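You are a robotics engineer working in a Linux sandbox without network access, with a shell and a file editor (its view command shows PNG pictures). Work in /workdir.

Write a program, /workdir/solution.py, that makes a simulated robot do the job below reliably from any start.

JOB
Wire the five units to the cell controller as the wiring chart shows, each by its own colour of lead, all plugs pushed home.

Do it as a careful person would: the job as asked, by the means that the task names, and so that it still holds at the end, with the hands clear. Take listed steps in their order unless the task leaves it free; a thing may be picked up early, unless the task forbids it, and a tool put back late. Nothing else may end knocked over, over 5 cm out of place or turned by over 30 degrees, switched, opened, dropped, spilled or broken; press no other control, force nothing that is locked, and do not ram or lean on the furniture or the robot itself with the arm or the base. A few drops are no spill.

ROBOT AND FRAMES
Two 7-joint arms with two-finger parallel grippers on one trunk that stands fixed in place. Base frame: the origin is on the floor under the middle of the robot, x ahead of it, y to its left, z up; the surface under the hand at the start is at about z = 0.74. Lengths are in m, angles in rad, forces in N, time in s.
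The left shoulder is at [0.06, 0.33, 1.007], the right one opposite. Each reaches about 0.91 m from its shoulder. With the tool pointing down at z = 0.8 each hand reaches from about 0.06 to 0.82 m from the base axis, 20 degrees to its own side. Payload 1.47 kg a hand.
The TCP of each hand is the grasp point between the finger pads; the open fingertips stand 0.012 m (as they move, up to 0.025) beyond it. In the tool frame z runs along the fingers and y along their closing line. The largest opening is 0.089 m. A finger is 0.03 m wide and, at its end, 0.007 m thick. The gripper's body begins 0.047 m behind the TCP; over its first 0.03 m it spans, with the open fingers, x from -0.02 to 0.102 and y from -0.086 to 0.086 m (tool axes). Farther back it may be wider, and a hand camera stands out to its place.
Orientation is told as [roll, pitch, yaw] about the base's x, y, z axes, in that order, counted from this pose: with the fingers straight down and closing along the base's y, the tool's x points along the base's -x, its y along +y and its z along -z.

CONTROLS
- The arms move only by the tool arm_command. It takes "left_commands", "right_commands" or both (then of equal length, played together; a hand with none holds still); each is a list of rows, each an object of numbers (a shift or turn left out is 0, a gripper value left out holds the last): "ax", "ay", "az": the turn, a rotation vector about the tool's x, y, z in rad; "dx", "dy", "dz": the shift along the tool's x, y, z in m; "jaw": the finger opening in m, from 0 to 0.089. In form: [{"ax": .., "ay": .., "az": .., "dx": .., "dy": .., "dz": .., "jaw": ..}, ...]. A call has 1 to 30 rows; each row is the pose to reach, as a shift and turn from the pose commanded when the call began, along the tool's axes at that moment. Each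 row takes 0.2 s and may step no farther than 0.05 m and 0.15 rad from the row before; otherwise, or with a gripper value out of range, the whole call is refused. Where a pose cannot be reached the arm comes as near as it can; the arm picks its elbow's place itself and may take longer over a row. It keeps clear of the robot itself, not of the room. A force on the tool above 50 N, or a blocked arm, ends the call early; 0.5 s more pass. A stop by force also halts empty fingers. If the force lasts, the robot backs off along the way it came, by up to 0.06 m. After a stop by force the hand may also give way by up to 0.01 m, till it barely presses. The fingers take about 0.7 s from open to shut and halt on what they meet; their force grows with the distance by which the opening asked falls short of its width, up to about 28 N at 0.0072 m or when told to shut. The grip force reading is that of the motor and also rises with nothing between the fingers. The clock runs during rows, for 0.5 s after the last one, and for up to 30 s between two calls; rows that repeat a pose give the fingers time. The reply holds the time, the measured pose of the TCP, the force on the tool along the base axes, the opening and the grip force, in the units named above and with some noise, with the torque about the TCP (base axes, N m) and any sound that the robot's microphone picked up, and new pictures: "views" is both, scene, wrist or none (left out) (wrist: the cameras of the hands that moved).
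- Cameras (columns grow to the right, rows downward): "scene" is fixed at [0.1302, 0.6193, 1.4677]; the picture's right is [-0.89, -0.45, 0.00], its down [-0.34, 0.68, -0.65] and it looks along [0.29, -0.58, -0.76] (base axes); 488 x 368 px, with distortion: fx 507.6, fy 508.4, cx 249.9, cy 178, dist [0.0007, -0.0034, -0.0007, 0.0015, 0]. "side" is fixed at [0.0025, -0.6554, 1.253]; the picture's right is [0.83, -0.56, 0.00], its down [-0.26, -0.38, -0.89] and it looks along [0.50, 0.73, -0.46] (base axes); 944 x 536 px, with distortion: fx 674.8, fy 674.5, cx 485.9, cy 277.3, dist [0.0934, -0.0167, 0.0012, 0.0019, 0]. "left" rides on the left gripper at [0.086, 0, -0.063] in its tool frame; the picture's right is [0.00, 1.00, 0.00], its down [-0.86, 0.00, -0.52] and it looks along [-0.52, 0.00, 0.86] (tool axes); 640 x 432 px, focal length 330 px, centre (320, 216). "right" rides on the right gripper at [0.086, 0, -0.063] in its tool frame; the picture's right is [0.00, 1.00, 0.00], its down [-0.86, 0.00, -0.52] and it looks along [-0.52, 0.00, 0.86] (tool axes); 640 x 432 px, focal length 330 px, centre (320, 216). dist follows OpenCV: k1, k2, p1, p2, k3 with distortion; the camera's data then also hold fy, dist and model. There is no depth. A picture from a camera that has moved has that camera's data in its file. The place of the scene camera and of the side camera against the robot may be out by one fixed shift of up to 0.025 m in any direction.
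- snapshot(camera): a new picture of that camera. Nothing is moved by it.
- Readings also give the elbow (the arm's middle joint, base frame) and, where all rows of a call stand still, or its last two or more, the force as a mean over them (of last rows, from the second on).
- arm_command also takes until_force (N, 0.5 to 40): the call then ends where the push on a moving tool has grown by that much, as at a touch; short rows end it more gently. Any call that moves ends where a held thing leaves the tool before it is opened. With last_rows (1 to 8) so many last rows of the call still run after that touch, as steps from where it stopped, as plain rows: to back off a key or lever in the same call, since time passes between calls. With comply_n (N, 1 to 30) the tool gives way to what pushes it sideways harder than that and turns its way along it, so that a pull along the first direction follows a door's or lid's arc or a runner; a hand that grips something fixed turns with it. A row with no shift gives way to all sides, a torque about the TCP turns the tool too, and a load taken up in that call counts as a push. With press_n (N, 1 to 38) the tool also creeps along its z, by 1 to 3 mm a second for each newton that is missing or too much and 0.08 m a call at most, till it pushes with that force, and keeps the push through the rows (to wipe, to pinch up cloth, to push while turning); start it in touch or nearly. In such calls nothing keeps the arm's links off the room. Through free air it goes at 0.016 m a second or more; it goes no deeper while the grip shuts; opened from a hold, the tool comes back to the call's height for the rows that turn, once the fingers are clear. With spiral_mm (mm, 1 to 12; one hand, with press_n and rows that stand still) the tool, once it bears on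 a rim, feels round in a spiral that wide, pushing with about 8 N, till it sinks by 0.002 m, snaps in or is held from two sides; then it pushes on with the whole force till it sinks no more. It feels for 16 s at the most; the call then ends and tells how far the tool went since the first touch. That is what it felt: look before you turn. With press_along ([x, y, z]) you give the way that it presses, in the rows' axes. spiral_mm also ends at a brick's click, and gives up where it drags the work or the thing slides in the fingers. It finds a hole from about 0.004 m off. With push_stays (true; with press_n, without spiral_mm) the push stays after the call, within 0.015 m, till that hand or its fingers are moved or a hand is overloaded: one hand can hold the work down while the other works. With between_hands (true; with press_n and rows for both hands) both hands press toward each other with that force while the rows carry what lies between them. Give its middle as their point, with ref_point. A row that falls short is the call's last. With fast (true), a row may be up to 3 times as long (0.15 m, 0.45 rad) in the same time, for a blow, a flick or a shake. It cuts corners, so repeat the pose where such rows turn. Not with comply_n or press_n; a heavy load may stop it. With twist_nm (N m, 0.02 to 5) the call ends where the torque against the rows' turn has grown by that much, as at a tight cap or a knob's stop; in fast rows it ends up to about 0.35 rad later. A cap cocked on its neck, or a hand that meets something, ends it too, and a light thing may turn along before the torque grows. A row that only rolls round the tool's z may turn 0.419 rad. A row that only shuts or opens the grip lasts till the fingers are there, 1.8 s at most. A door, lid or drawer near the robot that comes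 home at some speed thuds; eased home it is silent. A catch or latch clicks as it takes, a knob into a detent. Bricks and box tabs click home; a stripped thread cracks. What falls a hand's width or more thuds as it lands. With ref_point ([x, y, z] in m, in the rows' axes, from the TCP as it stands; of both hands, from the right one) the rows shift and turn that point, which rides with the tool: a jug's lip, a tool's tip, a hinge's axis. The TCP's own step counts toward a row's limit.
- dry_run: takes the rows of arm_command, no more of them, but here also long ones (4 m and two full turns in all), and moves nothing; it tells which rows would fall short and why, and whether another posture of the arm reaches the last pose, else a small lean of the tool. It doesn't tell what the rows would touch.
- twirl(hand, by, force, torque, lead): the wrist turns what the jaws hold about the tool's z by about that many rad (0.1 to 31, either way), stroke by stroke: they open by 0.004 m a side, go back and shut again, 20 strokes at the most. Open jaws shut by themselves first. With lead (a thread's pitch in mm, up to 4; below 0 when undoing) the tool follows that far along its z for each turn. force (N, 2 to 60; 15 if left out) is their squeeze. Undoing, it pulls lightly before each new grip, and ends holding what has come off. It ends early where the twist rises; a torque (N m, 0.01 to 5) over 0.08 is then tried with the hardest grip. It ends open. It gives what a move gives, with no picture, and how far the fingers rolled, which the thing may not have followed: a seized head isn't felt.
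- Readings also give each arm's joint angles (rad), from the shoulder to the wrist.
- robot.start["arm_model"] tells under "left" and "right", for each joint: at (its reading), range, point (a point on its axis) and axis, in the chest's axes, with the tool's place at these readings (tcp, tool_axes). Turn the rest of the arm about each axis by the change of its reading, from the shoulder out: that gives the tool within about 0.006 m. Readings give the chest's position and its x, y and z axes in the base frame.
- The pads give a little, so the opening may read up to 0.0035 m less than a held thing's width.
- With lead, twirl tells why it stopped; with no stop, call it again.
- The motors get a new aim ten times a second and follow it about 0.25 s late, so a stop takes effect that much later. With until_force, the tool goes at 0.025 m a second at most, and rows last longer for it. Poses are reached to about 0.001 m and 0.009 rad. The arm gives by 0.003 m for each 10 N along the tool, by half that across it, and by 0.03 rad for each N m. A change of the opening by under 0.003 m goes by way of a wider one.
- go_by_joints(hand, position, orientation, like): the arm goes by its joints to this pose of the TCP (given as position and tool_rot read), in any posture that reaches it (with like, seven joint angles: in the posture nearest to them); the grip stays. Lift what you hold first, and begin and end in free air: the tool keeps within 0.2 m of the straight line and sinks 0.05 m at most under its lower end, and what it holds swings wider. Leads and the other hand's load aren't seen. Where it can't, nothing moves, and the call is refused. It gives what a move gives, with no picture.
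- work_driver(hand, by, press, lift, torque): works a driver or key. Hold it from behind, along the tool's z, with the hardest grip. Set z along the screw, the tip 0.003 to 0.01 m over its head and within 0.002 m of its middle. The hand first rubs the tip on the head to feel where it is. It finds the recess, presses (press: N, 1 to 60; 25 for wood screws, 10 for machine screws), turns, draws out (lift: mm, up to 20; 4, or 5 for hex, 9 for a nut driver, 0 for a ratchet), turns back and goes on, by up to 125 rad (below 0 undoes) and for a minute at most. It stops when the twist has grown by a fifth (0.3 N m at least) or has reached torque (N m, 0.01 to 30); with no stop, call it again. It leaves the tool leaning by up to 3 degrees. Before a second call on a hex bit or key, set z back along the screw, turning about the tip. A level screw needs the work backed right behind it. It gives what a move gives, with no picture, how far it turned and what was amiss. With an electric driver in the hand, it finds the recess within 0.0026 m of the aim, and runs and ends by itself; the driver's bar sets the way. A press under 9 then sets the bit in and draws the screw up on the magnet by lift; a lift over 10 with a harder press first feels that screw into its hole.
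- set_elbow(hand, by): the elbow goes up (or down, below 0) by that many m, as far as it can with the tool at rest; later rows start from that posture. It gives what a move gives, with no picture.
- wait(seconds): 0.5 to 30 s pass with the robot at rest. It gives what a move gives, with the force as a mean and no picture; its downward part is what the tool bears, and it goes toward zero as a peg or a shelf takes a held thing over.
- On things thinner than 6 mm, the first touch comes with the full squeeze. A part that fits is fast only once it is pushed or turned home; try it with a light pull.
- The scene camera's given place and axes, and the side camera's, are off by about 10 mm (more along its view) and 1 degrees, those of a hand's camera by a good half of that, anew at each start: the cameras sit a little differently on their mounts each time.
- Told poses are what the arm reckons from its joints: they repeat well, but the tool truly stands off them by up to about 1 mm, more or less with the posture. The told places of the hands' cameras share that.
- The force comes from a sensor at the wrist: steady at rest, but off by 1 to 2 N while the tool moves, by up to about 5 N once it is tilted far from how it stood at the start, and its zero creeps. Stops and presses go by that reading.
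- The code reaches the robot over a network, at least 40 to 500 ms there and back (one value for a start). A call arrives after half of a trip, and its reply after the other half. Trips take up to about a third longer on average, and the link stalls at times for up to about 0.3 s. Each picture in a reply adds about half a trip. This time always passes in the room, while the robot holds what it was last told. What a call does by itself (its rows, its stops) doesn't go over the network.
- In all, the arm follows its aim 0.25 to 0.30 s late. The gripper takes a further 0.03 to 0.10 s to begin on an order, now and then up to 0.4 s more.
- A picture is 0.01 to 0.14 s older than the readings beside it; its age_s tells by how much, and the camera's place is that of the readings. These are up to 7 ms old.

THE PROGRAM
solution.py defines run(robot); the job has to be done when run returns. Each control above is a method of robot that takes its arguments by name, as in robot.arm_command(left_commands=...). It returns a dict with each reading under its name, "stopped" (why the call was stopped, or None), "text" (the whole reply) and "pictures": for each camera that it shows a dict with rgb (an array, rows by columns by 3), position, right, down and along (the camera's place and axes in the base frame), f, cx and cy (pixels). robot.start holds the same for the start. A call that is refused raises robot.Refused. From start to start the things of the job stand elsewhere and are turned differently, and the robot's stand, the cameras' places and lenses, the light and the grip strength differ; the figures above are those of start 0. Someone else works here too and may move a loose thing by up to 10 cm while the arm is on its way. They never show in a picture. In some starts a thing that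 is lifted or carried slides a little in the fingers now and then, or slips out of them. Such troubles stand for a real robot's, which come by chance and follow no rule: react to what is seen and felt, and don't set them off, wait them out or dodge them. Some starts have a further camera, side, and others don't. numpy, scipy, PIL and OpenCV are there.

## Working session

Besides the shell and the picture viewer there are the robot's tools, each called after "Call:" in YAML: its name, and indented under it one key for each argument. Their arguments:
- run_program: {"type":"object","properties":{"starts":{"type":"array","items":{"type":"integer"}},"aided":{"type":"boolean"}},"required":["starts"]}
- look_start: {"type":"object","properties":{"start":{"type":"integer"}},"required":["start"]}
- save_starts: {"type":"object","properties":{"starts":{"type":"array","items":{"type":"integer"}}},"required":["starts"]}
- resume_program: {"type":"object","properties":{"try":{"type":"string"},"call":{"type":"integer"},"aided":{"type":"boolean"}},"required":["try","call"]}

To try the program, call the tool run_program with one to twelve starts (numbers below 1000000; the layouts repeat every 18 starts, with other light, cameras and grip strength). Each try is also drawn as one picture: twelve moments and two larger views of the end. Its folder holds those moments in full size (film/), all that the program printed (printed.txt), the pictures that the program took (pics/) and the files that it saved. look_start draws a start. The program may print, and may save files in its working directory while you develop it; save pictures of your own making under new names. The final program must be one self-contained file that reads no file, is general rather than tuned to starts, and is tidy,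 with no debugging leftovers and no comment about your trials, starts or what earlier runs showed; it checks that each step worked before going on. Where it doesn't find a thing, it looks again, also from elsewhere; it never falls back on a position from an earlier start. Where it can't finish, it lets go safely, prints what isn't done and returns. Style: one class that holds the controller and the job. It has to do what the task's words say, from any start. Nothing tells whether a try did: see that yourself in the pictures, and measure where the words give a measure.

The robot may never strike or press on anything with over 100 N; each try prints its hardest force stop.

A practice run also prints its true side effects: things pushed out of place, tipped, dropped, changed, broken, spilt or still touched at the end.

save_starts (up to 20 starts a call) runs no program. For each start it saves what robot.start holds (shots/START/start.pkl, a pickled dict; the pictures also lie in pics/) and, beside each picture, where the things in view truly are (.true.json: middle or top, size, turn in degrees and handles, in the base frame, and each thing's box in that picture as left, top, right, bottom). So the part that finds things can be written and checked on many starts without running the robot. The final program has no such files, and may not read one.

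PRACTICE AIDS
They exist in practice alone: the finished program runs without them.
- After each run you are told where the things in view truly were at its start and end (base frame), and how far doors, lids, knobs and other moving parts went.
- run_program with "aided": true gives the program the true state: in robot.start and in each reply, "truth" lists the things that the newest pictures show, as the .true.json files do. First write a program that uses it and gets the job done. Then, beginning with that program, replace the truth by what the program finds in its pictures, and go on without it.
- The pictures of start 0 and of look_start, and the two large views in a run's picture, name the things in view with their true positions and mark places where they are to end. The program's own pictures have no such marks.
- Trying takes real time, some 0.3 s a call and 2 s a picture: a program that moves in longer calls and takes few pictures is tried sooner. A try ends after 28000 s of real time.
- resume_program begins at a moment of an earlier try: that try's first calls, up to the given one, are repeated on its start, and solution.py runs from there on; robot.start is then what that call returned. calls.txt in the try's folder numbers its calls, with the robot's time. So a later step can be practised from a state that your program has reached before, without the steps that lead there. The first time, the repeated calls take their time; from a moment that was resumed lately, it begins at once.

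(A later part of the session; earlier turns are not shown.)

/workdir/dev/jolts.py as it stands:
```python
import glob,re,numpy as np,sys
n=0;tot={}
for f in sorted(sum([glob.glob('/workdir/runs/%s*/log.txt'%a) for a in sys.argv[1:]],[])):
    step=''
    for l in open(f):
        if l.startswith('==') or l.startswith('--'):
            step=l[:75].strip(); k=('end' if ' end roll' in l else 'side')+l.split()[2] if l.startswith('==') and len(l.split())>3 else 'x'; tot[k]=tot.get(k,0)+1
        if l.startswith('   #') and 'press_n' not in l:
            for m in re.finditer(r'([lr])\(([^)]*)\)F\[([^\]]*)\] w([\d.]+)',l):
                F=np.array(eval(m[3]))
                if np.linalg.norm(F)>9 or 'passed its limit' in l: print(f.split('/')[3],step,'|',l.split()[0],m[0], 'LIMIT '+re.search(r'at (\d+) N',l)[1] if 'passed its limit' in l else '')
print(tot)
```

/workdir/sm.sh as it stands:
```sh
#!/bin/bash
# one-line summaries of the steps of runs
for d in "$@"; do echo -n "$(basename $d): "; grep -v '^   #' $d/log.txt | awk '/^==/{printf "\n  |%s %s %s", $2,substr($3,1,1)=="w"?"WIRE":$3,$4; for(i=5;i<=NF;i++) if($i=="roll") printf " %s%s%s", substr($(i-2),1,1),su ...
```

Call:
run_program:
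  starts: [9100,9101,9102,9103,9104,9105,9106,9107,9108,9109,9112,9115]
  aided: true

```text
start 9100: the program ran to its end; ended at 1118 s after 541 calls; force stops 0; side effects: none; picture: runs/029_start9100/film.png
truly, at the start (base frame, m): blue lead middle [0.372, 0.113, 0.743]; blue plug middle [0.392, 0.329, 0.747], turned -5.0 degrees; blue plug middle [0.352, -0.103, 0.747], turned 175.0 degrees; yellow lead middle [0.41, -0.129, 0.743]; yellow plug middle [0.366, 0.082, 0.747], turned 12.0 degrees; yellow plug middle [0.453, -0.339, 0.747], turned -168.0 degrees; green lead middle [0.506, 0.116, 0.744]; green plug middle [0.495, 0.331, 0.747], turned 3.0 degrees; green plug middle [0.514, -0.098, 0.75], turned -179.0 degrees; red lead middle [0.534, 0.01, 0.743]; red plug middle [0.532, 0.226, 0.747], turned 0.0 degrees; red plug middle [0.535, -0.205, 0.747], turned 179.0 degrees; white lead middle [0.499, -0.07, 0.743]; white plug middle [0.478, 0.144, 0.747], turned 5.0 degrees; white plug middle [0.519, -0.284, 0.747], turned -175.0 degrees
truly, at the end (base frame, m): blue lead middle [0.433, 0.184, 0.762]; blue plug middle [0.541, 0.27, 0.78], turned -90.0 degrees; blue plug middle [0.541, 0.092, 0.78], turned -90.0 degrees; yellow lead middle [0.434, 0.096, 0.761]; yellow plug middle [0.539, 0.185, 0.781], turned -90.0 degrees; yellow plug middle [0.539, 0.0, 0.78], turned -90.0 degrees; green lead middle [0.448, -0.084, 0.764]; green plug middle [0.539, 0.046, 0.781], turned -90.0 degrees; green plug middle [0.54, -0.175, 0.78], turned -90.0 degrees; red lead middle [0.431, -0.17, 0.76]; red plug middle [0.539, -0.092, 0.78], turned -90.0 degrees; red plug middle [0.539, -0.25, 0.781], turned -90.0 degrees; white lead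 middle [0.452, -0.177, 0.769]; white plug middle [0.539, -0.046, 0.781], turned -90.0 degrees; white plug middle [0.54, -0.325, 0.781], turned -91.0 degrees
scrambled
All leads are wired as the chart shows.

start 9101: the program ran to its end; ended at 944 s after 580 calls; force stops 0; side effects: none; picture: runs/029_start9101/film.png
truly, at the start (base frame, m): blue lead middle [0.296, 0.164, 0.743]; blue plug middle [0.307, 0.381, 0.747], turned 2.0 degrees; blue plug middle [0.28, -0.052, 0.747], turned 177.0 degrees; yellow lead middle [0.315, 0.083, 0.743]; yellow plug middle [0.292, 0.297, 0.747], turned 7.0 degrees; yellow plug middle [0.331, -0.132, 0.747], turned -176.0 degrees; green lead middle [0.361, 0.085, 0.743]; green plug middle [0.353, 0.3, 0.747], turned 2.0 degrees; green plug middle [0.369, -0.13, 0.747], turned -178.0 degrees; red lead middle [0.421, -0.041, 0.743]; red plug middle [0.474, 0.167, 0.747], turned -14.0 degrees; red plug middle [0.368, -0.249, 0.747], turned 166.0 degrees; white lead middle [0.483, 0.052, 0.743]; white plug middle [0.495, 0.267, 0.747], turned -3.0 degrees; white plug middle [0.472, -0.162, 0.747], turned 177.0 degrees
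truly, at the end (base frame, m): blue lead middle [0.382, 0.228, 0.761]; blue plug middle [0.491, 0.32, 0.78], turned -90.0 degrees; blue plug middle [0.491, 0.142, 0.78], turned -90.0 degrees; yellow lead middle [0.383, 0.144, 0.764]; yellow plug middle [0.49, 0.235, 0.78], turned -6.0 degrees; yellow plug middle [0.489, 0.05, 0.781], turned -141.0 degrees; green lead middle [0.389, -0.013, 0.761]; green plug middle [0.489, 0.096, 0.781], turned -90.0 degrees; green plug middle [0.489, -0.125, 0.781], turned -90.0 degrees; red lead middle [0.4, -0.083, 0.758]; red plug middle [0.489, -0.04, 0.78], turned -94.0 degrees; red plug middle [0.489, -0.199, 0.78], turned -93.0 degrees; white lead middle [0.405, -0.128, 0.758]; white plug middle [0.489, 0.004, 0.779], turned -91.0 degrees; white plug middle [0.489, -0.274, 0.78], turned -92.0 degrees
scrambled
A white plug is pushed again.
All leads are wired as the chart shows.

start 9102: the program ran to its end; ended at 829 s after 437 calls; force stops 0; side effects: none; picture: runs/029_start9102/film.png
truly, at the start (base frame, m): blue lead middle [0.212, 0.087, 0.743]; blue plug middle [0.214, 0.303, 0.747], turned -1.0 degrees; blue plug middle [0.21, -0.13, 0.747], turned 179.0 degrees; yellow lead middle [0.405, 0.081, 0.743]; yellow plug middle [0.371, 0.293, 0.747], turned 13.0 degrees; yellow plug middle [0.44, -0.13, 0.747], turned -169.0 degrees; green lead middle [0.358, -0.003, 0.747]; green plug middle [0.44, 0.194, 0.747], turned -23.0 degrees; green plug middle [0.312, -0.211, 0.747], turned 177.0 degrees; red lead middle [0.351, -0.102, 0.743]; red plug middle [0.365, 0.11, 0.747], turned -9.0 degrees; red plug middle [0.345, -0.316, 0.747], turned 176.0 degrees; white lead middle [0.391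, -0.012, 0.744]; white plug middle [0.409, 0.2, 0.748], turned -17.0 degrees; white plug middle [0.396, -0.226, 0.747], turned 177.0 degrees; wiring chart middle [0.694, 0.028, 0.873], turned -93.0 degrees
truly, at the end (base frame, m): blue lead middle [0.333, 0.184, 0.761]; blue plug middle [0.441, 0.27, 0.78], turned -90.0 degrees; blue plug middle [0.441, 0.092, 0.78], turned -90.0 degrees; yellow lead middle [0.352, 0.072, 0.76]; yellow plug middle [0.439, 0.185, 0.781], turned -90.0 degrees; yellow plug middle [0.44, 0.0, 0.781], turned -89.0 degrees; green lead middle [0.339, -0.063, 0.761]; green plug middle [0.439, 0.046, 0.781], turned -90.0 degrees; green plug middle [0.44, -0.175, 0.78], turned -90.0 degrees; red lead middle [0.331, -0.167, 0.762]; red plug middle [0.44, -0.092, 0.78], turned -91.0 degrees; red plug middle [0.44, -0.25, 0.781], turned -90.0 degrees; white lead middle [0.36, -0.17, 0.764]; white plug middle [0.439, -0.045, 0.78], turned -93.0 degrees; white plug middle [0.439, -0.324, 0.78], turned -92.0 degrees
scrambled
All leads are wired as the chart shows.

start 9103: the program ran to its end; ended at 843 s after 490 calls; force stops 0; side effects: none; picture: runs/029_start9103/film.png
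truly, at the start (base frame, m): blue lead middle [0.224, 0.092, 0.743]; blue plug middle [0.221, 0.308, 0.747], turned 1.0 degrees; blue plug middle [0.226, -0.125, 0.747], turned -179.0 degrees; yellow lead middle [0.269, 0.017, 0.743]; yellow plug middle [0.26, 0.232, 0.747], turned 3.0 degrees; yellow plug middle [0.279, -0.198, 0.747], turned -177.0 degrees; green lead middle [0.33, 0.139, 0.743]; green plug middle [0.332, 0.354, 0.747], turned 0.0 degrees; green plug middle [0.328, -0.075, 0.747], turned 180.0 degrees; red lead middle [0.425, -0.016, 0.743]; red plug middle [0.43, 0.199, 0.747], turned -2.0 degrees; red plug middle [0.411, -0.23, 0.747], turned 177.0 degrees; white lead middle [0.406, 0.132, 0.743]; white plug middle [0.403, 0.346, 0.747], turned 2.0 degrees; white plug middle [0.412, -0.083, 0.747], turned -176.0 degrees; wiring chart middle [0.72, 0.183, 0.873], turned -82.0 degrees
truly, at the end (base frame, m): blue lead middle [0.333, 0.283, 0.762]; blue plug middle [0.441, 0.37, 0.781], turned -90.0 degrees; blue plug middle [0.441, 0.192, 0.78], turned -90.0 degrees; yellow lead middle [0.334, 0.195, 0.762]; yellow plug middle [0.439, 0.285, 0.781], turned -90.0 degrees; yellow plug middle [0.439, 0.1, 0.781], turned -90.0 degrees; green lead middle [0.338, 0.038, 0.766]; green plug middle [0.439, 0.146, 0.78], turned -90.0 degrees; green plug middle [0.439, -0.075, 0.781], turned -90.0 degrees; red lead middle [0.331, -0.067, 0.76]; red plug middle [0.439, 0.008, 0.78], turned -90.0 degrees; red plug middle [0.44, -0.15, 0.78], turned -90.0 degrees; white lead middle [0.351, -0.086, 0.766]; white plug middle [0.44, 0.054, 0.78], turned -90.0 degrees; white plug middle [0.44, -0.225, 0.78], turned -90.0 degrees
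scrambled
All leads are wired as the chart shows.

start 9104: the program ran to its end; ended at 1040 s after 651 calls; force stops 0; side effects: none; picture: runs/029_start9104/film.png
truly, at the start (base frame, m): blue lead middle [0.244, -0.087, 0.745]; blue plug middle [0.262, 0.128, 0.748], turned -5.0 degrees; blue plug middle [0.232, -0.303, 0.747], turned 177.0 degrees; yellow lead middle [0.254, 0.046, 0.743]; yellow plug middle [0.248, 0.26, 0.747], turned 2.0 degrees; yellow plug middle [0.261, -0.168, 0.747], turned -179.0 degrees; green lead middle [0.323, 0.099, 0.743]; green plug middle [0.333, 0.311, 0.747], turned -14.0 degrees; green plug middle [0.333, -0.115, 0.747], turned 178.0 degrees; red lead middle [0.44, -0.115, 0.743]; red plug middle [0.447, 0.1, 0.747], turned -2.0 degrees; red plug middle [0.433, -0.329, 0.747], turned 178.0 degrees; white lead middle [0.385, 0.017, 0.743]; white plug middle [0.359, 0.23, 0.747], turned 3.0 degrees; white plug middle [0.421, -0.195, 0.747], turned -170.0 degrees; wiring chart middle [0.69, 0.092, 0.873], turned -86.0 degrees
truly, at the end (base frame, m): blue lead middle [0.333, 0.184, 0.76]; blue plug middle [0.441, 0.27, 0.78], turned -90.0 degrees; blue plug middle [0.441, 0.092, 0.78], turned -90.0 degrees; yellow lead middle [0.334, 0.095, 0.762]; yellow plug middle [0.44, 0.185, 0.78], turned -90.0 degrees; yellow plug middle [0.439, 0.0, 0.781], turned -90.0 degrees; green lead middle [0.339, -0.063, 0.761]; green plug middle [0.44, 0.046, 0.78], turned -90.0 degrees; green plug middle [0.44, -0.175, 0.78], turned -90.0 degrees; red lead middle [0.397, -0.197, 0.757]; red plug middle [0.439, -0.092, 0.781], turned -90.0 degrees; red plug middle [0.44, -0.25, 0.781], turned -90.0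 degrees; white lead middle [0.353, -0.187, 0.756]; white plug middle [0.439, -0.046, 0.779], turned -90.0 degrees; white plug middle [0.44, -0.324, 0.78], turned -91.0 degrees
scrambled
All leads are wired as the chart shows.

start 9105: the program ran to its end; ended at 1100 s after 503 calls; force stops 0; side effects: none; picture: runs/029_start9105/film.png
truly, at the start (base frame, m): blue lead middle [0.236, 0.075, 0.743]; blue plug middle [0.24, 0.291, 0.747], turned -1.0 degrees; blue plug middle [0.231, -0.142, 0.747], turned 179.0 degrees; yellow lead middle [0.29, 0.036, 0.743]; yellow plug middle [0.297, 0.251, 0.747], turned -1.0 degrees; yellow plug middle [0.286, -0.179, 0.747], turned 178.0 degrees; green lead middle [0.325, 0.203, 0.743]; green plug middle [0.332, 0.417, 0.747], turned -3.0 degrees; green plug middle [0.342, -0.011, 0.747], turned -170.0 degrees; red lead middle [0.425, 0.181, 0.743]; red plug middle [0.435, 0.396, 0.747], turned -3.0 degrees; red plug middle [0.414, -0.033, 0.747], turned 177.0 degrees; white lead middle [0.374, 0.016, 0.743]; white plug middle [0.407, 0.228, 0.747], turned -9.0 degrees; white plug middle [0.341, -0.196, 0.747], turned 171.0 degrees; wiring chart middle [0.756, 0.103, 0.873], turned -94.0 degrees
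truly, at the end (base frame, m): blue lead middle [0.333, 0.283, 0.762]; blue plug middle [0.441, 0.37, 0.78], turned -91.0 degrees; blue plug middle [0.441, 0.192, 0.78], turned -90.0 degrees; yellow lead middle [0.334, 0.195, 0.762]; yellow plug middle [0.439, 0.285, 0.781], turned -90.0 degrees; yellow plug middle [0.439, 0.1, 0.781], turned -90.0 degrees; green lead middle [0.339, 0.038, 0.763]; green plug middle [0.439, 0.146, 0.781], turned -90.0 degrees; green plug middle [0.44, -0.075, 0.781], turned -90.0 degrees; red lead middle [0.332, -0.068, 0.759]; red plug middle [0.439, 0.008, 0.78], turned -90.0 degrees; red plug middle [0.439, -0.15, 0.781], turned -90.0 degrees; white lead middle [0.35, -0.086, 0.767]; white plug middle [0.44, 0.054, 0.78], turned -90.0 degrees; white plug middle [0.44, -0.225, 0.78], turned -90.0 degrees
scrambled
All leads are wired as the chart shows.

start 9106: the program ran to its end; ended at 720 s after 421 calls; force stops 0; side effects: none; picture: runs/029_start9106/film.png
truly, at the start (base frame, m): blue lead middle [0.217, 0.026, 0.743]; blue plug middle [0.216, 0.243, 0.747], turned 0.0 degrees; blue plug middle [0.218, -0.19, 0.747], turned -180.0 degrees; yellow lead middle [0.28, -0.088, 0.745]; yellow plug middle [0.238, 0.121, 0.747], turned 15.0 degrees; yellow plug middle [0.271, -0.297, 0.747], turned 163.0 degrees; green lead middle [0.283, 0.02, 0.743]; green plug middle [0.307, 0.233, 0.747], turned -6.0 degrees; green plug middle [0.251, -0.191, 0.747], turned 173.0 degrees; red lead middle [0.364, -0.133, 0.743]; red plug middle [0.367, 0.082, 0.747], turned -1.0 degrees; red plug middle [0.361, -0.348, 0.747], turned 179.0 degrees; white lead middle [0.4, -0.063, 0.743]; white plug middle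 [0.386, 0.151, 0.747], turned 4.0 degrees; white plug middle [0.414, -0.277, 0.747], turned -176.0 degrees; wiring chart middle [0.714, -0.01, 0.873], turned -77.0 degrees
truly, at the end (base frame, m): blue lead middle [0.333, 0.184, 0.761]; blue plug middle [0.441, 0.27, 0.78], turned -90.0 degrees; blue plug middle [0.441, 0.092, 0.78], turned -90.0 degrees; yellow lead middle [0.357, 0.055, 0.76]; yellow plug middle [0.439, 0.185, 0.781], turned -90.0 degrees; yellow plug middle [0.439, -0.001, 0.78], turned -86.0 degrees; green lead middle [0.339, -0.063, 0.762]; green plug middle [0.439, 0.046, 0.781], turned -90.0 degrees; green plug middle [0.439, -0.175, 0.781], turned -89.0 degrees; red lead middle [0.348, -0.144, 0.758]; red plug middle [0.439, -0.091, 0.781], turned -93.0 degrees; red plug middle [0.44, -0.25, 0.781], turned -89.0 degrees; white lead middle [0.356, -0.177, 0.763]; white plug middle [0.439, -0.045, 0.779], turned -91.0 degrees; white plug middle [0.44, -0.324, 0.78], turned -92.0 degrees
scrambled
A white plug is pushed again.
All leads are wired as the chart shows.

start 9107: the program ran to its end; ended at 798 s after 401 calls; force stops 0; side effects: none; picture: runs/029_start9107/film.png
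truly, at the start (base frame, m): blue lead middle [0.281, 0.184, 0.743]; blue plug middle [0.302, 0.399, 0.747], turned -5.0 degrees; blue plug middle [0.263, -0.032, 0.747], turned 176.0 degrees; yellow lead middle [0.295, 0.047, 0.743]; yellow plug middle [0.311, 0.261, 0.747], turned -3.0 degrees; yellow plug middle [0.275, -0.167, 0.747], turned 175.0 degrees; green lead middle [0.475, 0.132, 0.743]; green plug middle [0.458, 0.346, 0.747], turned 1.0 degrees; green plug middle [0.491, -0.082, 0.747], turned -176.0 degrees; red lead middle [0.387, 0.122, 0.743]; red plug middle [0.376, 0.336, 0.747], turned 3.0 degrees; red plug middle [0.398, -0.093, 0.747], turned -178.0 degrees; white lead middle [0.418, 0.045, 0.744]; white plug middle [0.488, 0.247, 0.748], turned -22.0 degrees; white plug middle [0.373, -0.164, 0.747], turned 171.0 degrees; wiring chart middle [0.784, -0.047, 0.873], turned -91.0 degrees
truly, at the end (base frame, m): blue lead middle [0.383, 0.233, 0.763]; blue plug middle [0.491, 0.32, 0.781], turned -90.0 degrees; blue plug middle [0.491, 0.142, 0.781], turned -90.0 degrees; yellow lead middle [0.384, 0.146, 0.762]; yellow plug middle [0.489, 0.235, 0.781], turned -90.0 degrees; yellow plug middle [0.489, 0.05, 0.781], turned -90.0 degrees; green lead middle [0.389, -0.012, 0.76]; green plug middle [0.49, 0.096, 0.78], turned -90.0 degrees; green plug middle [0.49, -0.125, 0.78], turned -90.0 degrees; red lead middle [0.381, -0.117, 0.762]; red plug middle [0.489, -0.042, 0.781], turned -90.0 degrees; red plug middle [0.489, -0.2, 0.781], turned -90.0 degrees; white lead middle [0.401, -0.137, 0.765]; white plug middle [0.489, 0.004, 0.781], turned -88.0 degrees; white plug middle [0.49, -0.275, 0.781], turned -90.0 degrees
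scrambled
All leads are wired as the chart shows.

start 9108: the program ran to its end; ended at 807 s after 467 calls; force stops 0; side effects: none; picture: runs/029_start9108/film.png
truly, at the start (base frame, m): blue lead middle [0.223, 0.045, 0.743]; blue plug middle [0.217, 0.261, 0.747], turned 1.0 degrees; blue plug middle [0.228, -0.171, 0.747], turned -179.0 degrees; yellow lead middle [0.285, -0.031, 0.743]; yellow plug middle [0.286, 0.184, 0.747], turned 0.0 degrees; yellow plug middle [0.284, -0.245, 0.747], turned -180.0 degrees; green lead middle [0.326, 0.099, 0.743]; green plug middle [0.343, 0.313, 0.747], turned -6.0 degrees; green plug middle [0.335, -0.115, 0.747], turned -170.0 degrees; red lead middle [0.367, -0.017, 0.743]; red plug middle [0.356, 0.197, 0.747], turned 3.0 degrees; red plug middle [0.377, -0.232, 0.747], turned -177.0 degrees; white lead middle [0.399, 0.079, 0.743]; white plug middle [0.379, 0.293, 0.747], turned 5.0 degrees; white plug middle [0.419, -0.134, 0.747], turned -175.0 degrees
truly, at the end (base frame, m): blue lead middle [0.333, 0.233, 0.762]; blue plug middle [0.441, 0.32, 0.78], turned -90.0 degrees; blue plug middle [0.441, 0.142, 0.781], turned -90.0 degrees; yellow lead middle [0.334, 0.145, 0.762]; yellow plug middle [0.439, 0.235, 0.781], turned -90.0 degrees; yellow plug middle [0.439, 0.05, 0.781], turned -90.0 degrees; green lead middle [0.338, -0.013, 0.766]; green plug middle [0.439, 0.096, 0.781], turned -90.0 degrees; green plug middle [0.44, -0.125, 0.781], turned -90.0 degrees; red lead middle [0.331, -0.118, 0.761]; red plug middle [0.44, -0.042, 0.78], turned -90.0 degrees; red plug middle [0.44, -0.2, 0.78], turned -90.0 degrees; white lead middle [0.351, -0.136, 0.767]; white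 plug middle [0.439, 0.004, 0.781], turned -90.0 degrees; white plug middle [0.439, -0.275, 0.781], turned -90.0 degrees
scrambled
All leads are wired as the chart shows.

start 9109: the program ran to its end; ended at 812 s after 456 calls; force stops 0; side effects: none; picture: runs/029_start9109/film.png
truly, at the start (base frame, m): blue lead middle [0.238, 0.017, 0.743]; blue plug middle [0.242, 0.234, 0.747], turned -1.0 degrees; blue plug middle [0.234, -0.199, 0.747], turned 179.0 degrees; yellow lead middle [0.263, -0.052, 0.743]; yellow plug middle [0.271, 0.163, 0.747], turned -2.0 degrees; yellow plug middle [0.254, -0.266, 0.747], turned 178.0 degrees; green lead middle [0.34, 0.125, 0.743]; green plug middle [0.361, 0.339, 0.747], turned -6.0 degrees; green plug middle [0.318, -0.088, 0.747], turned 174.0 degrees; red lead middle [0.361, -0.041, 0.743]; red plug middle [0.365, 0.173, 0.747], turned -1.0 degrees; red plug middle [0.357, -0.256, 0.747], turned 179.0 degrees; white lead middle [0.423, -0.064, 0.743]; white plug middle [0.404, 0.15, 0.747], turned 5.0 degrees; white plug middle [0.441, -0.278, 0.747], turned -175.0 degrees; wiring chart middle [0.707, -0.018, 0.873], turned -82.0 degrees
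truly, at the end (base frame, m): blue lead middle [0.334, 0.185, 0.761]; blue plug middle [0.441, 0.27, 0.781], turned -90.0 degrees; blue plug middle [0.441, 0.092, 0.78], turned -90.0 degrees; yellow lead middle [0.334, 0.096, 0.762]; yellow plug middle [0.439, 0.185, 0.781], turned -90.0 degrees; yellow plug middle [0.439, 0.0, 0.781], turned -90.0 degrees; green lead middle [0.344, -0.044, 0.762]; green plug middle [0.439, 0.047, 0.78], turned -92.0 degrees; green plug middle [0.439, -0.174, 0.78], turned -93.0 degrees; red lead middle [0.337, -0.175, 0.761]; red plug middle [0.44, -0.092, 0.78], turned -90.0 degrees; red plug middle [0.439, -0.25, 0.781], turned -90.0 degrees; white lead middle [0.35, -0.187, 0.764]; white plug middle [0.44, -0.046, 0.78], turned -89.0 degrees; white plug middle [0.439, -0.324, 0.78], turned -92.0 degrees
scrambled
The left hand could not take a red plug.
All leads are wired as the chart shows.

start 9112: the program ran to its end; ended at 865 s after 490 calls; force stops 0; side effects: none; picture: runs/029_start9112/film.png
truly, at the start (base frame, m): blue lead middle [0.324, -0.003, 0.743]; blue plug middle [0.331, 0.214, 0.747], turned -2.0 degrees; blue plug middle [0.317, -0.219, 0.747], turned 178.0 degrees; yellow lead middle [0.364, -0.012, 0.743]; yellow plug middle [0.368, 0.203, 0.747], turned -1.0 degrees; yellow plug middle [0.36, -0.226, 0.747], turned 179.0 degrees; green lead middle [0.53, 0.087, 0.743]; green plug middle [0.522, 0.302, 0.747], turned 2.0 degrees; green plug middle [0.539, -0.127, 0.747], turned -178.0 degrees; red lead middle [0.486, -0.132, 0.743]; red plug middle [0.419, 0.072, 0.747], turned 23.0 degrees; red plug middle [0.53, -0.342, 0.747], turned -170.0 degrees; white lead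 middle [0.488, -0.018, 0.743]; white plug middle [0.439, 0.191, 0.747], turned 14.0 degrees; white plug middle [0.542, -0.226, 0.747], turned -166.0 degrees
truly, at the end (base frame, m): blue lead middle [0.433, 0.134, 0.762]; blue plug middle [0.541, 0.22, 0.781], turned -91.0 degrees; blue plug middle [0.541, 0.042, 0.781], turned -90.0 degrees; yellow lead middle [0.443, 0.027, 0.759]; yellow plug middle [0.539, 0.135, 0.781], turned -90.0 degrees; yellow plug middle [0.539, -0.051, 0.78], turned -87.0 degrees; green lead middle [0.439, -0.11, 0.763]; green plug middle [0.539, -0.004, 0.78], turned -90.0 degrees; green plug middle [0.54, -0.225, 0.781], turned -90.0 degrees; red lead middle [0.436, -0.202, 0.759]; red plug middle [0.54, -0.142, 0.78], turned -90.0 degrees; red plug middle [0.54, -0.3, 0.78], turned -90.0 degrees; white lead middle [0.47, -0.208, 0.769]; white plug middle [0.539, -0.095, 0.78], turned -93.0 degrees; white plug middle [0.539, -0.373, 0.78], turned -94.0 degrees
scrambled
All leads are wired as the chart shows.

start 9115: the program ran to its end; ended at 786 s after 474 calls; force stops 0; side effects: none; picture: runs/029_start9115/film.png
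truly, at the start (base frame, m): blue lead middle [0.209, -0.017, 0.743]; blue plug middle [0.209, 0.2, 0.747], turned 0.0 degrees; blue plug middle [0.208, -0.233, 0.747], turned 180.0 degrees; yellow lead middle [0.252, -0.038, 0.743]; yellow plug middle [0.263, 0.177, 0.747], turned -3.0 degrees; yellow plug middle [0.241, -0.252, 0.747], turned 177.0 degrees; green lead middle [0.312, 0.063, 0.743]; green plug middle [0.319, 0.277, 0.747], turned -2.0 degrees; green plug middle [0.305, -0.152, 0.747], turned 178.0 degrees; red lead middle [0.34, -0.134, 0.743]; red plug middle [0.356, 0.08, 0.747], turned -4.0 degrees; red plug middle [0.325, -0.348, 0.747], turned 176.0 degrees; white lead middle [0.4, 0.059, 0.743]; white plug middle [0.389, 0.273, 0.747], turned 3.0 degrees; white plug middle [0.411, -0.156, 0.747], turned -177.0 degrees; wiring chart middle [0.737, -0.065, 0.873], turned -96.0 degrees
truly, at the end (base frame, m): blue lead middle [0.333, 0.133, 0.761]; blue plug middle [0.441, 0.22, 0.781], turned -90.0 degrees; blue plug middle [0.441, 0.042, 0.78], turned -89.0 degrees; yellow lead middle [0.35, 0.014, 0.765]; yellow plug middle [0.439, 0.135, 0.781], turned -90.0 degrees; yellow plug middle [0.439, -0.051, 0.78], turned -87.0 degrees; green lead middle [0.354, -0.09, 0.763]; green plug middle [0.439, -0.004, 0.78], turned -90.0 degrees; green plug middle [0.44, -0.224, 0.78], turned -91.0 degrees; red lead middle [0.369, -0.165, 0.772]; red plug middle [0.44, -0.142, 0.78], turned -90.0 degrees; red plug middle [0.44, -0.298, 0.78], turned -94.0 degrees; white lead middle [0.353, -0.237, 0.759]; white plug middle [0.439, -0.096, 0.78], turned -89.0 degrees; white plug middle [0.44, -0.375, 0.78], turned -91.0 degrees
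scrambled
All leads are wired as the chart shows.
```

```bash
cd /workdir && ./sm.sh runs/029_* && python3 dev/jolts.py 029; grep -c relay runs/029_*/log.txt | tr '\n' ' '
```

```text
029_start9100:   |t208 shift blue rs0  |t258 shift yellow rs0  |t308 shift red re0  |t360 shift red le-0  |t408 shift red ls0  |t454 WIRE red ls0 rs0 ok ok  |t561 shift green ls0  |t611 WIRE green ls0 rs0 ok ok  |t710 shift white ls0  |t768 WIRE white ls0 rs0 ok ok  |t871 WIRE yellow ls0 rs0 ok ok  |t966 shift blue ls0  |t1020 WIRE blue ls0 rs0 ok ok  |t1116 end 
029_start9101:   |t210 shift green rs0  |t250 shift white le-0  |t289 shift white re0  |t329 WIRE white ls0 rs0 ok ok  |t417 push white ok  |t455 shift red rs0  |t495 WIRE red ls-9 rs0 ok ok  |t572 WIRE green ls0 rs0 ok ok  |t646 shift blue ls0  |t688 shift blue ls0  |t730 WIRE blue ls0 rs0 ok ok  |t809 shift yellow ls0  |t861 WIRE yellow ls0 rs0 ok ok  |t944 end 
029_start9102:   |t50 shift green rs0  |t100 shift green rs0  |t150 WIRE green ls0 rs0 ok ok  |t240 shift white rs5  |t290 shift white rs0  |t336 WIRE white ls-5 rs0 ok ok  |t426 shift red ls0  |t473 shift yellow ls0  |t515 WIRE yellow ls0 rs9 ok ok  |t597 WIRE red ls0 rs0 ok ok  |t693 shift blue rs0  |t737 WIRE blue ls5 rs0 ok ok  |t828 end 
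029_start9103:   |t174 shift yellow ls0  |t221 shift red le-0  |t261 WIRE red ls0 rs16 ok ok  |t345 shift green rs0  |t386 shift white re0  |t424 WIRE white ls-9 rs0 ok ok  |t510 WIRE green ls0 rs0 ok ok  |t584 shift yellow ls0  |t626 WIRE yellow ls0 rs0 ok ok  |t714 shift blue rs0  |t752 WIRE blue ls5 rs0 ok ok  |t843 end 
029_start9104:   |t95 shift red le-0  |t131 shift red re0  |t169 WIRE red ls-5 rs5 ok ok  |t249 shift green ls0  |t296 shift green rs0  |t338 shift green ls0  |t373 shift green rs0  |t410 shift green ls0  |t446 shift green rs0  |t481 shift green rs0  |t519 shift green ls0  |t557 WIRE white ls0 rs0 INSFAIL-left ok INSFAIL-right ok  |t672 shift green ls0  |t712 shift green ls0  |t750 WIRE green ls0 rs0 ok ok  |t838 shift blue ls0  |t885 WIRE blue ls0 rs0 ok ok  |t966 WIRE yellow ls5 rs0 ok ok  |t1039 end 
029_start9105:   |t291 shift blue ls0  |t357 shift red le-0  |t410 shift red re0  |t458 WIRE red ls0 rs5 ok ok  |t564 shift blue rs0  |t620 shift white rs0  |t678 WIRE white ls0 rs0 ok ok  |t779 WIRE green ls0 rs0 ok ok  |t889 WIRE yellow ls0 rs0 ok ok  |t995 WIRE blue ls0 rs0 ok ok  |t1098 end 
029_start9106:   |t100 shift white re0  |t139 WIRE white ls0 rs0 ok ok  |t227 push white ok  |t268 shift green re0  |t320 WIRE yellow ls0 rs0 ok ok  |t406 WIRE red ls0 rs0 ok ok  |t482 WIRE green ls0 rs0 ok ok  |t566 shift blue rs0  |t602 shift blue rs0  |t638 WIRE blue ls0 rs0 ok ok  |t720 end 
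029_start9107:   |t114 shift white rs0  |t165 shift white rs0  |t214 WIRE white ls0 rs0 ok ok  |t313 WIRE green ls-9 rs5 ok ok  |t404 shift red ls0  |t452 WIRE red ls0 rs0 ok ok  |t563 shift yellow rs0  |t606 WIRE yellow ls0 rs0 ok ok  |t702 WIRE blue ls0 rs0 ok ok  |t796 end 
029_start9108:   |t149 shift yellow ls0  |t211 shift yellow rs0  |t254 WIRE red ls0 rs0 ok ok  |t345 shift white re0  |t383 WIRE white ls0 rs0 ok ok  |t467 shift green ls0  |t508 WIRE green ls0 rs0 ok ok  |t593 WIRE yellow ls0 rs0 ok ok  |t678 shift blue rs0  |t714 WIRE blue ls5 rs0 ok ok  |t807 end 
029_start9109:   |t162 shift white re0  |t205 WIRE white ls-16 rs0 ok ok  |t284 shift red ls0 TAKEFAIL-left(0.0216)  |t315 shift red rs0  |t359 WIRE red ls0 rs0 ok ok  |t443 shift yellow ls0  |t504 WIRE green ls0 rs0 ok ok  |t591 shift blue ls0  |t649 WIRE blue ls0 rs0 ok ok  |t732 WIRE yellow ls0 rs0 ok ok  |t812 end 
029_start9112:   |t162 shift blue rs0  |t206 shift white ls0  |t257 WIRE white ls0 rs0 ok ok  |t354 shift green ls0  |t395 shift green re0  |t434 WIRE green ls0 rs0 ok ok  |t517 WIRE yellow ls0 rs0 ok ok  |t598 shift blue ls0  |t637 WIRE blue ls0 rs0 ok ok  |t733 shift red ls0  |t776 WIRE red ls0 rs9 ok ok  |t865 end 
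029_start9115:   |t94 shift yellow rs0  |t149 shift white re0  |t183 WIRE white ls0 rs0 ok ok  |t268 WIRE red ls0 rs0 ok ok  |t343 shift green ls0  |t380 WIRE green ls0 rs0 ok ok  |t456 shift yellow rs0  |t493 shift yellow rs0  |t529 shift yellow ls0  |t568 WIRE yellow ls0 rs0 ok ok  |t666 shift blue ls5  |t704 WIRE blue ls0 rs0 ok ok  |t785 end 
{'x': 44, 'sideshift': 61, 'endshift': 16, 'sidewire': 60, 'sidepush': 2}
runs/029_start9100/log.txt:2 runs/029_start9101/log.txt:3 runs/029_start9102/log.txt:0 runs/029_start9103/log.txt:2 runs/029_start9104/log.txt:1 runs/029_start9105/log.txt:3 runs/029_start9106/log.txt:1 runs/029_start9107/log.txt:1 runs/029_start9108/log.txt:2 runs/029_start9109/log.txt:2 runs/029_start9112/log.txt:2 runs/029_start9115/log.txt:1 
```

```bash
cd /workdir && grep -v '^   #' runs/029_start9104/log.txt | grep -E '^==|TRUTH|INSERT|FOUND' | sed -e 's/FOUND.*filled/filled/' | cut -c1-230 | sed -n 12,62p
```

```text
  INSERT left True
  INSERT right True
  TRUTH b(193,155,8 h85 p-1) b(223,-276,7 h-93 p0) g(92,321,7 h98 p0) g(68,-108,7 h-89 p0) r(16,-65,41 h0 p-2) r(15,-223,41 h0 p-2) w(99,257,7 h95 p0) w(72,-168,7 h-108 p0) y(207,287,7 h92 p0) y(194,-141,7 h-89 p0)
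  filled 0000001010 over ['by', 'gw'] views 6
== t249 shift green left side roll 0 lean 0.00 cost 0.00 g(92,321,7 h98 p0) to >(65,520,7 h89 p0) 0.47
  TRUTH b(193,155,8 h85 p-1) b(223,-276,7 h-93 p0) g(66,519,7 h89 p0) g(95,93,8 h-109 p-1) r(16,-65,41 h0 p-2) r(15,-223,41 h0 p-2) w(99,258,7 h95 p0) w(70,-168,7 h-99 p0) y(207,287,7 h92 p0) y(194,-141,7 h-89 p0)
  filled 0000001010 over ['by', 'gw'] views 6
== t296 shift green right side roll 0 lean 0.00 cost 0.00 g(95,94,7 h-108 p0) to >(165,110,7 h-104 p0) 0.11
  TRUTH b(193,155,8 h85 p-1) b(223,-276,7 h-93 p0) g(66,517,7 h91 p0) g(166,107,7 h-114 p0) r(16,-65,41 h0 p-2) r(15,-223,41 h0 p-2) w(109,256,7 h104 p0) w(70,-168,7 h-98 p0) y(207,287,7 h92 p0) y(194,-141,7 h-89 p0)
  filled 0000001010 over ['by', 'gw'] views 6
== t338 shift green left side roll 0 lean 0.00 cost 0.00 g(66,519,7 h88 p0) to >(95,520,7 h80 p0) 0.04
  TRUTH b(193,155,8 h85 p-1) b(223,-276,7 h-93 p0) g(97,520,7 h89 p0) g(165,107,7 h-118 p0) r(16,-65,41 h0 p-2) r(15,-223,41 h0 p-2) w(109,256,7 h105 p0) w(70,-168,7 h-98 p0) y(207,287,7 h92 p0) y(194,-141,7 h-89 p0)
  filled 0000001010 over ['by', 'gw'] views 6
== t373 shift green right side roll 0 lean 0.00 cost 0.00 g(165,107,7 h-118 p0) to >(170,90,7 h-100 p0) 0.01
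  TRUTH b(193,155,8 h85 p-1) b(223,-276,7 h-93 p0) g(96,506,7 h92 p0) g(170,87,7 h-106 p0) r(16,-65,41 h0 p-2) r(15,-223,41 h0 p-2) w(129,251,7 h112 p0) w(70,-168,7 h-98 p0) y(207,287,7 h92 p0) y(194,-141,7 h-89 p0)
  filled 0000001010 over ['by', 'gw'] views 6
== t410 shift green left side roll 0 lean 0.00 cost 0.00 g(97,506,7 h90 p0) to >(145,520,7 h87 p0) 0.08
  TRUTH b(193,155,8 h85 p-1) b(223,-276,7 h-93 p0) g(146,520,7 h93 p0) g(161,99,7 h-111 p0) r(16,-65,41 h0 p-2) r(15,-223,41 h0 p-2) w(130,251,7 h113 p0) w(70,-168,7 h-98 p0) y(207,287,7 h92 p0) y(194,-141,7 h-89 p0)
  filled 0000001010 over ['by', 'gw'] views 6
== t446 shift green right side roll 0 lean 0.00 cost 0.00 g(160,100,7 h-111 p0) to >(170,80,7 h-93 p0) 0.02
  TRUTH b(193,155,8 h85 p-1) b(223,-276,7 h-93 p0) g(142,494,7 h102 p0) g(172,76,7 h-108 p0) r(16,-65,41 h0 p-2) r(15,-223,41 h0 p-2) w(130,251,7 h113 p0) w(70,-168,7 h-98 p0) y(207,287,7 h92 p0) y(194,-141,7 h-89 p0)
  filled 0000001010 over ['by', 'gw'] views 6
== t481 shift green right side roll 0 lean 0.00 cost 0.00 g(172,76,7 h-108 p0) to >(175,60,7 h-94 p0) 0.02
  TRUTH b(193,155,8 h84 p-1) b(223,-276,7 h-93 p0) g(137,480,7 h97 p0) g(175,57,7 h-103 p0) r(16,-65,41 h0 p-2) r(15,-223,41 h0 p-2) w(140,247,7 h115 p0) w(70,-168,7 h-98 p0) y(207,287,7 h92 p0) y(194,-141,7 h-89 p0)
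  filled 0000001010 over ['by', 'gw'] views 6
== t519 shift green left side roll 0 lean 0.00 cost 0.00 g(138,481,7 h96 p0) to >(165,500,7 h89 p0) 0.08
  TRUTH b(193,155,8 h84 p-1) b(223,-276,7 h-93 p0) g(166,499,7 h95 p0) g(166,78,7 h-107 p0) r(16,-65,41 h0 p-2) r(15,-223,41 h0 p-2) w(141,247,7 h117 p0) w(70,-168,7 h-98 p0) y(207,287,7 h92 p0) y(194,-141,7 h-89 p0)
  filled 0000001010 over ['by', 'gw'] views 6
== t557 wire white left side roll 0 lean 0.00 cost 0.00 w(142,248,7 h116 p0) right side roll 0 lean 0.00 cost 0.00 w(68,-168,7 h-97 p0) 
  INSERT left False
  INSERT left True
  INSERT right False
  INSERT right True
  TRUTH b(193,155,8 h84 p-1) b(223,-276,7 h-93 p0) g(138,298,7 h101 p0) g(146,-114,9 h-134 p0) r(16,-65,41 h0 p-2) r(15,-223,41 h0 p-2) w(16,-19,39 h0 p3) w(15,-298,40 h-1 p0) y(207,287,7 h92 p0) y(194,-141,7 h-88 p0)
  filled 0000011011 over ['by'] views 6
== t672 shift green left side roll 0 lean 0.00 cost 0.00 g(138,298,7 h102 p0) to >(140,380,7 h89 p0) 0.07
  TRUTH b(193,155,8 h84 p-1) b(223,-276,7 h-93 p0) g(141,380,7 h90 p0) g(99,-47,7 h-82 p0) r(16,-65,41 h0 p-2) r(15,-223,41 h0 p-2) w(16,-19,39 h0 p3) w(15,-297,40 h-1 p0) y(207,287,7 h92 p0) y(194,-141,7 h-88 p0)
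  filled 0000011011 over ['by'] views 6
== t712 shift green left side roll 0 lean 0.00 cost 0.00 g(141,380,7 h90 p0) to >(145,430,7 h96 p0) 0.04
  TRUTH b(193,155,8 h84 p-1) b(223,-276,7 h-93 p0) g(145,430,7 h96 p0) g(106,4,7 h-84 p0) r(16,-65,41 h0 p-2) r(15,-223,41 h0 p-2) w(16,-19,39 h0 p3) w(15,-297,40 h-1 p0) y(207,287,7 h92 p0) y(194,-141,7 h-88 p0)
  filled 0000011011 over ['by'] views 6
== t750 wire green left side roll 0 lean 0.00 cost 0.00 g(146,431,7 h95 p0) right side roll 0 lean 0.00 cost 0.00 g(105,4,7 h-83 p0) 
  INSERT left True
  INSERT right True
  TRUTH b(194,155,7 h83 p0) b(223,-276,7 h-93 p0) g(15,73,40 h0 p-1) g(15,-148,40 h0 p-1) r(16,-65,41 h0 p-2) r(15,-223,41 h0 p-2) w(16,-19,39 h0 p3) w(15,-297,40 h-1 p0) y(207,287,7 h92 p0) y(194,-141,7 h-88 p0)
  filled 0001011111 over ['by'] views 6
== t838 shift blue left side roll 0 lean 0.00 cost 0.00 b(194,154,7 h84 p0) to >(180,430,7 h87 p0) 0.26
  TRUTH b(180,431,7 h87 p0) b(228,0,7 h-96 p0) g(15,73,40 h0 p-1) g(15,-148,40 h0 p-1) r(16,-65,41 h0 p-2) r(15,-223,41 h0 p-2) w(16,-19,39 h0 p3) w(15,-297,40 h-1 p0) y(207,289,7 h94 p0) y(194,-141,7 h-88 p0)
  filled 0001011111 over ['by'] views 6
== t885 wire blue left side roll 0 lean 0.00 cost 0.00 b(180,431,7 h86 p0) right side roll 0 lean 0.00 cost 0.00 b(228,2,7 h-96 p0) 
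  INSERT right True
```

```bash
cd /workdir/dev && cat top.py | head -30; cat pl.py
```

```text
"""top.py RUN:k,k,k ... : rectified top views (median of the looks' views at cable height)"""
from ev import *
def top(w,G,h=0.008,res=0.001):
    x,y=np.mgrid[0.03:-0.29:-res,0.62:-0.62:-res]
    P=np.dstack([w.face+x,w.middle+y,np.full_like(x,TABLE+h)])
    out=np.zeros(P.shape); best=np.full(P.shape[:2],9.0)
    for v in G:
        px=project(v,P); w.painted(v)
        ok=in_frame(v,px)&(sample(v.fingers.astype(np.uint8),px)==0)
        d=np.where(ok,np.linalg.norm(P-v.at,axis=2)*(1+0.0*v.n),9)
        m=d<best; out[m]=sample(v.rgb,px)[m]; best[m]=d[m]
    return out.astype(np.uint8)
if __name__=='__main__':
    ims=[];L=[]
    for a in sys.argv[1:]:
        r,ks=a.split(':'); D,V=load(r); w=job(D); G=groups(V,'look')
        for k in ks.split(','):
            ims.append(top(w,G[int(k)][:2] if 0 else G[int(k)])[:,100:-100]); L.append(r+':'+k)
    mont(ims,2,'/workdir/tmp/a.png',0.9,labels=L)
from ev import *
MAP={'blue':(0,2),'green':(3,7),'yellow':(1,4),'white':(5,9),'red':(6,8)}
def full(D):
    w=job(D); w.misses=[]; w.in_work=None; w.held={}
    w.leads=[Record(colour=c,sockets=dict(zip(HANDS,[w.sockets[k] for k in ks])),flat=c=='blue',loose=[],earlier=[],snagged=False,setbacks=0,shifts=dict.fromkeys(HANDS,0)) for c,ks in MAP.items()]
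    return w
def fmt(s,at): return '(%.0f,%.0f)'%((s.face-at[0])*1000,(at[1]-s.middle)*1000)
def say(w,st):
    if not st: return 'none'
    a=st.args
    if st.func.__name__=='push_again': return 'push %s %s'%(a[0].colour,a[1])
    return ' '.join([st.func.__name__,a[0].colour]+['%s %s r%.0f l%.2f c%.2f %s'%(h,'end' if g.jaw>0.03 else 'side',np.degrees(g.pose[3]),g.lean,g.cost,fmt(w,g.plug.at)) for h,g in a[1].items()]+(['to %s y%.2f c%.2f'%(fmt(w,a[2].at),a[2].angles[2],a[2].cost)] if len(a)>2 else []))
def draw(w):
    COL={'red':(255,0,0),'yellow':(255,220,0),'green':(0,200,0),'blue':(0,100,255),'white':(255,255,255)}
    a=np.zeros((160,680,3))
    for l in w.leads:
        c=np.rint((l.trace[:,:2]-w.grid(0)[0,0,:2])/CELL).astype(int); a[c[:,0],c[:,1]]+=np.array(COL[l.colour])*0.8
    return np.clip(a,0,255).astype(np.uint8)[::-1,::-1][:,50:630]
def at_look(r,k,filled=None):
    D,V=load(r); w=full(D); G=groups(V,'look'); w.find_edges([w.painted(v) for v in G[0]])
    if filled:
        for s,f in zip(w.sockets,filled): s.filled=f=='1'
    w.views_from=lambda *a:G[k]; w.look(); return w,G[k]
if __name__=='__main__':
  ims=[]
  for a in sys.argv[1:]:
    r,k,f=(a.split(':')+['0',''])[:3] if ':' in a else (a,0,'')
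    t=time.time(); w,G=at_look(r,int(k),f if len(f)==10 else None); t1=time.time(); st=w.next_step(); ims.append(draw(w))
    print(a,'%.1f %.1f'%(t1-t,time.time()-t1),[a[0]+b[0] for a,b in sorted(w.crossings)],say(w,st),[l.colour[0]+fmt(w,p.at) for l in w.leads for p in l.loose])
  mont(ims,3,'/workdir/tmp/a.png',1.0,labels=sys.argv[1:])
```

```bash
cd /workdir/dev && python3 top.py 029_start9104:4,5,6,12 2>&1 | tail -3; grep -A45 '== t557' ../runs/029_start9104/log.txt | cut -c1-250 | sed -n 16,46p
```

```text
   #390 t583.7 r(0.3861 -0.1921 0.7448|0.01 -0.00 -1.70)F[-0.3, -0.7, 1.1] w0.0217 J1.7,0.2,-1.2,2.7,0.4,0.4,-1.3 {'until_force': 3.5}  
   #391 t584.9 r(0.3860 -0.1919 0.7449|0.01 -0.00 -1.70)F[0.1, -0.6, 1.1] w0.0148 J1.7,0.2,-1.2,2.7,0.4,0.4,-1.3   
  TAKE right True 0.0148 [-0.004, 0.0, -0.0032]
   #392 t588.1 l(0.3138 0.2078 0.8101|0.00 -0.01 2.04)F[-0.2, -0.4, -0.3] w0.0148 J0.7,-0.4,-0.3,2.9,-0.2,0.7,-0.5 r(0.3858 -0.1827 0.8101|0.01 -0.00 -1.70)F[0.1, -0.3, 0.7] w0.0148 J2.4,0.3,-2.0,2.6,0.5,0.7,-1.4 {'until_force': 4}  
   #393 t599.3 l(0.3854 -0.0460 0.8244|0.00 0.00 0.00)F[0.0, -0.3, 0.2] w0.0152 J1.1,0.2,-0.2,2.1,0.1,0.8,-2.3 r(0.3850 -0.3186 0.8240|-0.01 -0.01 -0.07)F[-0.1, -0.2, 0.6] w0.0152 J3.1,0.3,-3.0,2.7,0.0,0.7,-3.1 {'until_force': 4}  
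   #394 t600.0 l(0.3854 -0.0459 0.8246|0.00 0.00 0.01)F[0.0, -0.3, 0.0] w0.0152 J1.1,0.2,-0.2,2.1,0.1,0.8,-2.3 r(0.3848 -0.3197 0.8239|-0.02 -0.01 -0.06)F[-0.1, 0.0, 0.9] w0.0152 J3.1,0.3,-3.0,2.7,0.0,0.7,-3.1 {'until_force': 4}  
   #395 t602.9 l(0.4127 -0.0461 0.7762|0.00 0.00 0.01)F[0.0, -0.4, 0.2] w0.0152 J1.0,0.4,-0.2,2.1,0.1,0.7,-2.4 {'until_force': 6}  
   #396 t603.9 l(0.4125 -0.0461 0.7764|0.00 0.00 0.01)F[0.1, -0.4, 0.0] w0.0152 J1.0,0.4,-0.2,2.1,0.1,0.7,-2.4   
   #397 t605.5 l(0.4267 -0.0459 0.7759|0.00 0.01 0.00)F[-1.1, 0.1, 0.0] w0.0152 J1.0,0.4,-0.2,2.0,0.1,0.7,-2.4 {'until_force': 5} stopped in row 4 (left hand): the force on the tool changed by as much as was asked; the commanded p {'stopped in row 4 
   #398 t612.6 l(0.4314 -0.0459 0.7723|0.00 0.03 -0.01)F[-0.9, 0.0, 0.2] w0.0148 J0.9,0.5,-0.2,2.0,0.1,0.8,-2.5 {'press_n': 17, 'press_along': [-0.9999735001497079, -0.001978989911678571, -0.007005897320936275], 'spiral_mm': 5} stopped in row 8 (left
   #399 t613.6 l(0.4124 -0.0457 0.7720|0.00 0.03 -0.01)F[0.0, -0.4, 0.0] w0.0148 J1.0,0.4,-0.2,2.0,0.1,0.7,-2.4   
  INSERT left False
   #400 t614.6 l(0.4122 -0.0457 0.7765|0.00 -0.00 -0.01)F[0.1, -0.4, 0.0] w0.0148 J1.0,0.4,-0.2,2.1,0.1,0.7,-2.4 {'until_force': 6}  
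   #401 t615.6 l(0.4124 -0.0461 0.7770|-0.00 -0.00 -0.01)F[-0.1, -0.5, -0.2] w0.0148 J1.0,0.4,-0.2,2.1,0.1,0.7,-2.4   
   #402 t617.2 l(0.4268 -0.0462 0.7759|0.00 0.00 -0.01)F[-1.6, -0.1, 0.3] w0.0148 J1.0,0.4,-0.2,2.0,0.1,0.7,-2.4 {'until_force': 5} stopped in row 4 (left hand): the force on the tool changed by as much as was asked; the commanded p {'stopped in row 
   #403 t622.4 l(0.4353 -0.0460 0.7744|0.01 0.08 0.00)F[-0.6, -0.3, 0.4] w0.0148 J0.9,0.5,-0.1,1.9,0.2,0.8,-2.5 {'press_n': 17, 'press_along': [-0.9999575003550404, 0.008999878500492074, -0.0019999176672676816], 'spiral_mm': 8} stopped in row 8 (left
   #404 t623.6 l(0.4353 -0.0460 0.7744|0.01 0.08 0.00)F[0.1, -0.6, -0.1] w0.0148 J0.9,0.5,-0.1,1.9,0.2,0.8,-2.5 {'until_force': 3.5} stopped in row 3 (left hand): the force on the tool changed by as much as was asked; the commanded p {'stopped in row
   #405 t624.8 l(0.4353 -0.0459 0.7743|0.01 0.08 0.00)F[0.0, -0.2, 0.0] w0.0220 J0.9,0.5,-0.1,1.9,0.2,0.8,-2.5   
   #406 t626.1 l(0.4390 -0.0464 0.8252|0.00 0.08 0.00)F[-2.1, 0.4, 2.2] w0.0220 J0.9,0.4,-0.1,1.9,0.1,0.9,-2.5   
   #407 t627.1 l(0.4281 -0.0461 0.8793|0.01 0.08 0.00)F[-0.2, -0.3, -0.1] w0.0220 J0.9,0.3,-0.1,1.8,0.1,1.1,-2.4   
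  INSERT left True
   #408 t628.9 l(0.3539 0.1137 0.8792|0.00 -0.00 0.30)F[0.1, -0.3, -0.1] w0.0220 J0.9,-0.3,-0.2,2.5,-0.1,0.9,-2.1   
   #409 t629.7 r(0.3848 -0.3197 0.8239|-0.02 -0.01 -0.05)F[0.1, -0.8, 0.5] w0.0148 J3.1,0.3,-3.0,2.7,0.0,0.7,-3.1 {'until_force': 4}  
   #410 t631.9 r(0.4042 -0.3218 0.7922|-0.03 0.00 -0.03)F[-0.3, -0.7, 0.7] w0.0148 J3.0,0.1,-3.0,2.7,-0.0,0.6,-3.1 {'until_force': 6}  
   #411 t632.9 r(0.4086 -0.3222 0.7836|-0.03 0.00 -0.02)F[-0.6, -0.2, 0.8] w0.0148 J3.0,0.1,-3.0,2.7,-0.0,0.6,-3.1 {'until_force': 6}  
   #412 t633.7 r(0.4086 -0.3221 0.7824|-0.03 0.00 -0.03)F[-0.5, -0.7, 0.8] w0.0148 J3.0,0.1,-3.0,2.7,-0.0,0.6,-3.1   
   #413 t634.5 r(0.4099 -0.3220 0.7809|-0.03 0.00 -0.02)F[0.0, -0.6, 0.7] w0.0148 J3.0,0.1,-3.0,2.7,-0.0,0.6,-3.1   
   #414 t636.1 r(0.4284 -0.3241 0.7767|-0.03 0.00 -0.02)F[-2.2, -3.0, 1.2] w0.0152 J3.0,0.0,-2.9,2.6,-0.1,0.5,-3.0 {'until_force': 5} stopped in row 4 (right hand): the force on the tool changed by as much as was asked; the commanded  {'stopped in ro
   #415 t653.3 r(0.4298 -0.3242 0.7766|-0.03 0.01 -0.02)F[-6.8, -4.7, 3.9] w0.0152 J3.0,0.0,-2.9,2.6,-0.0,0.6,-3.1 {'press_n': 17, 'press_along': [-0.999819505429976, 0.018989728634302365, -0.000588870234514803], 'spiral_mm': 5}  {'the right tool wen
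   #416 t654.1 r(0.4298 -0.3242 0.7766|-0.03 0.00 -0.02)F[-2.9, -5.1, 1.4] w0.0152 J3.0,0.0,-2.9,2.6,-0.0,0.6,-3.1   
  INSERT right False
```

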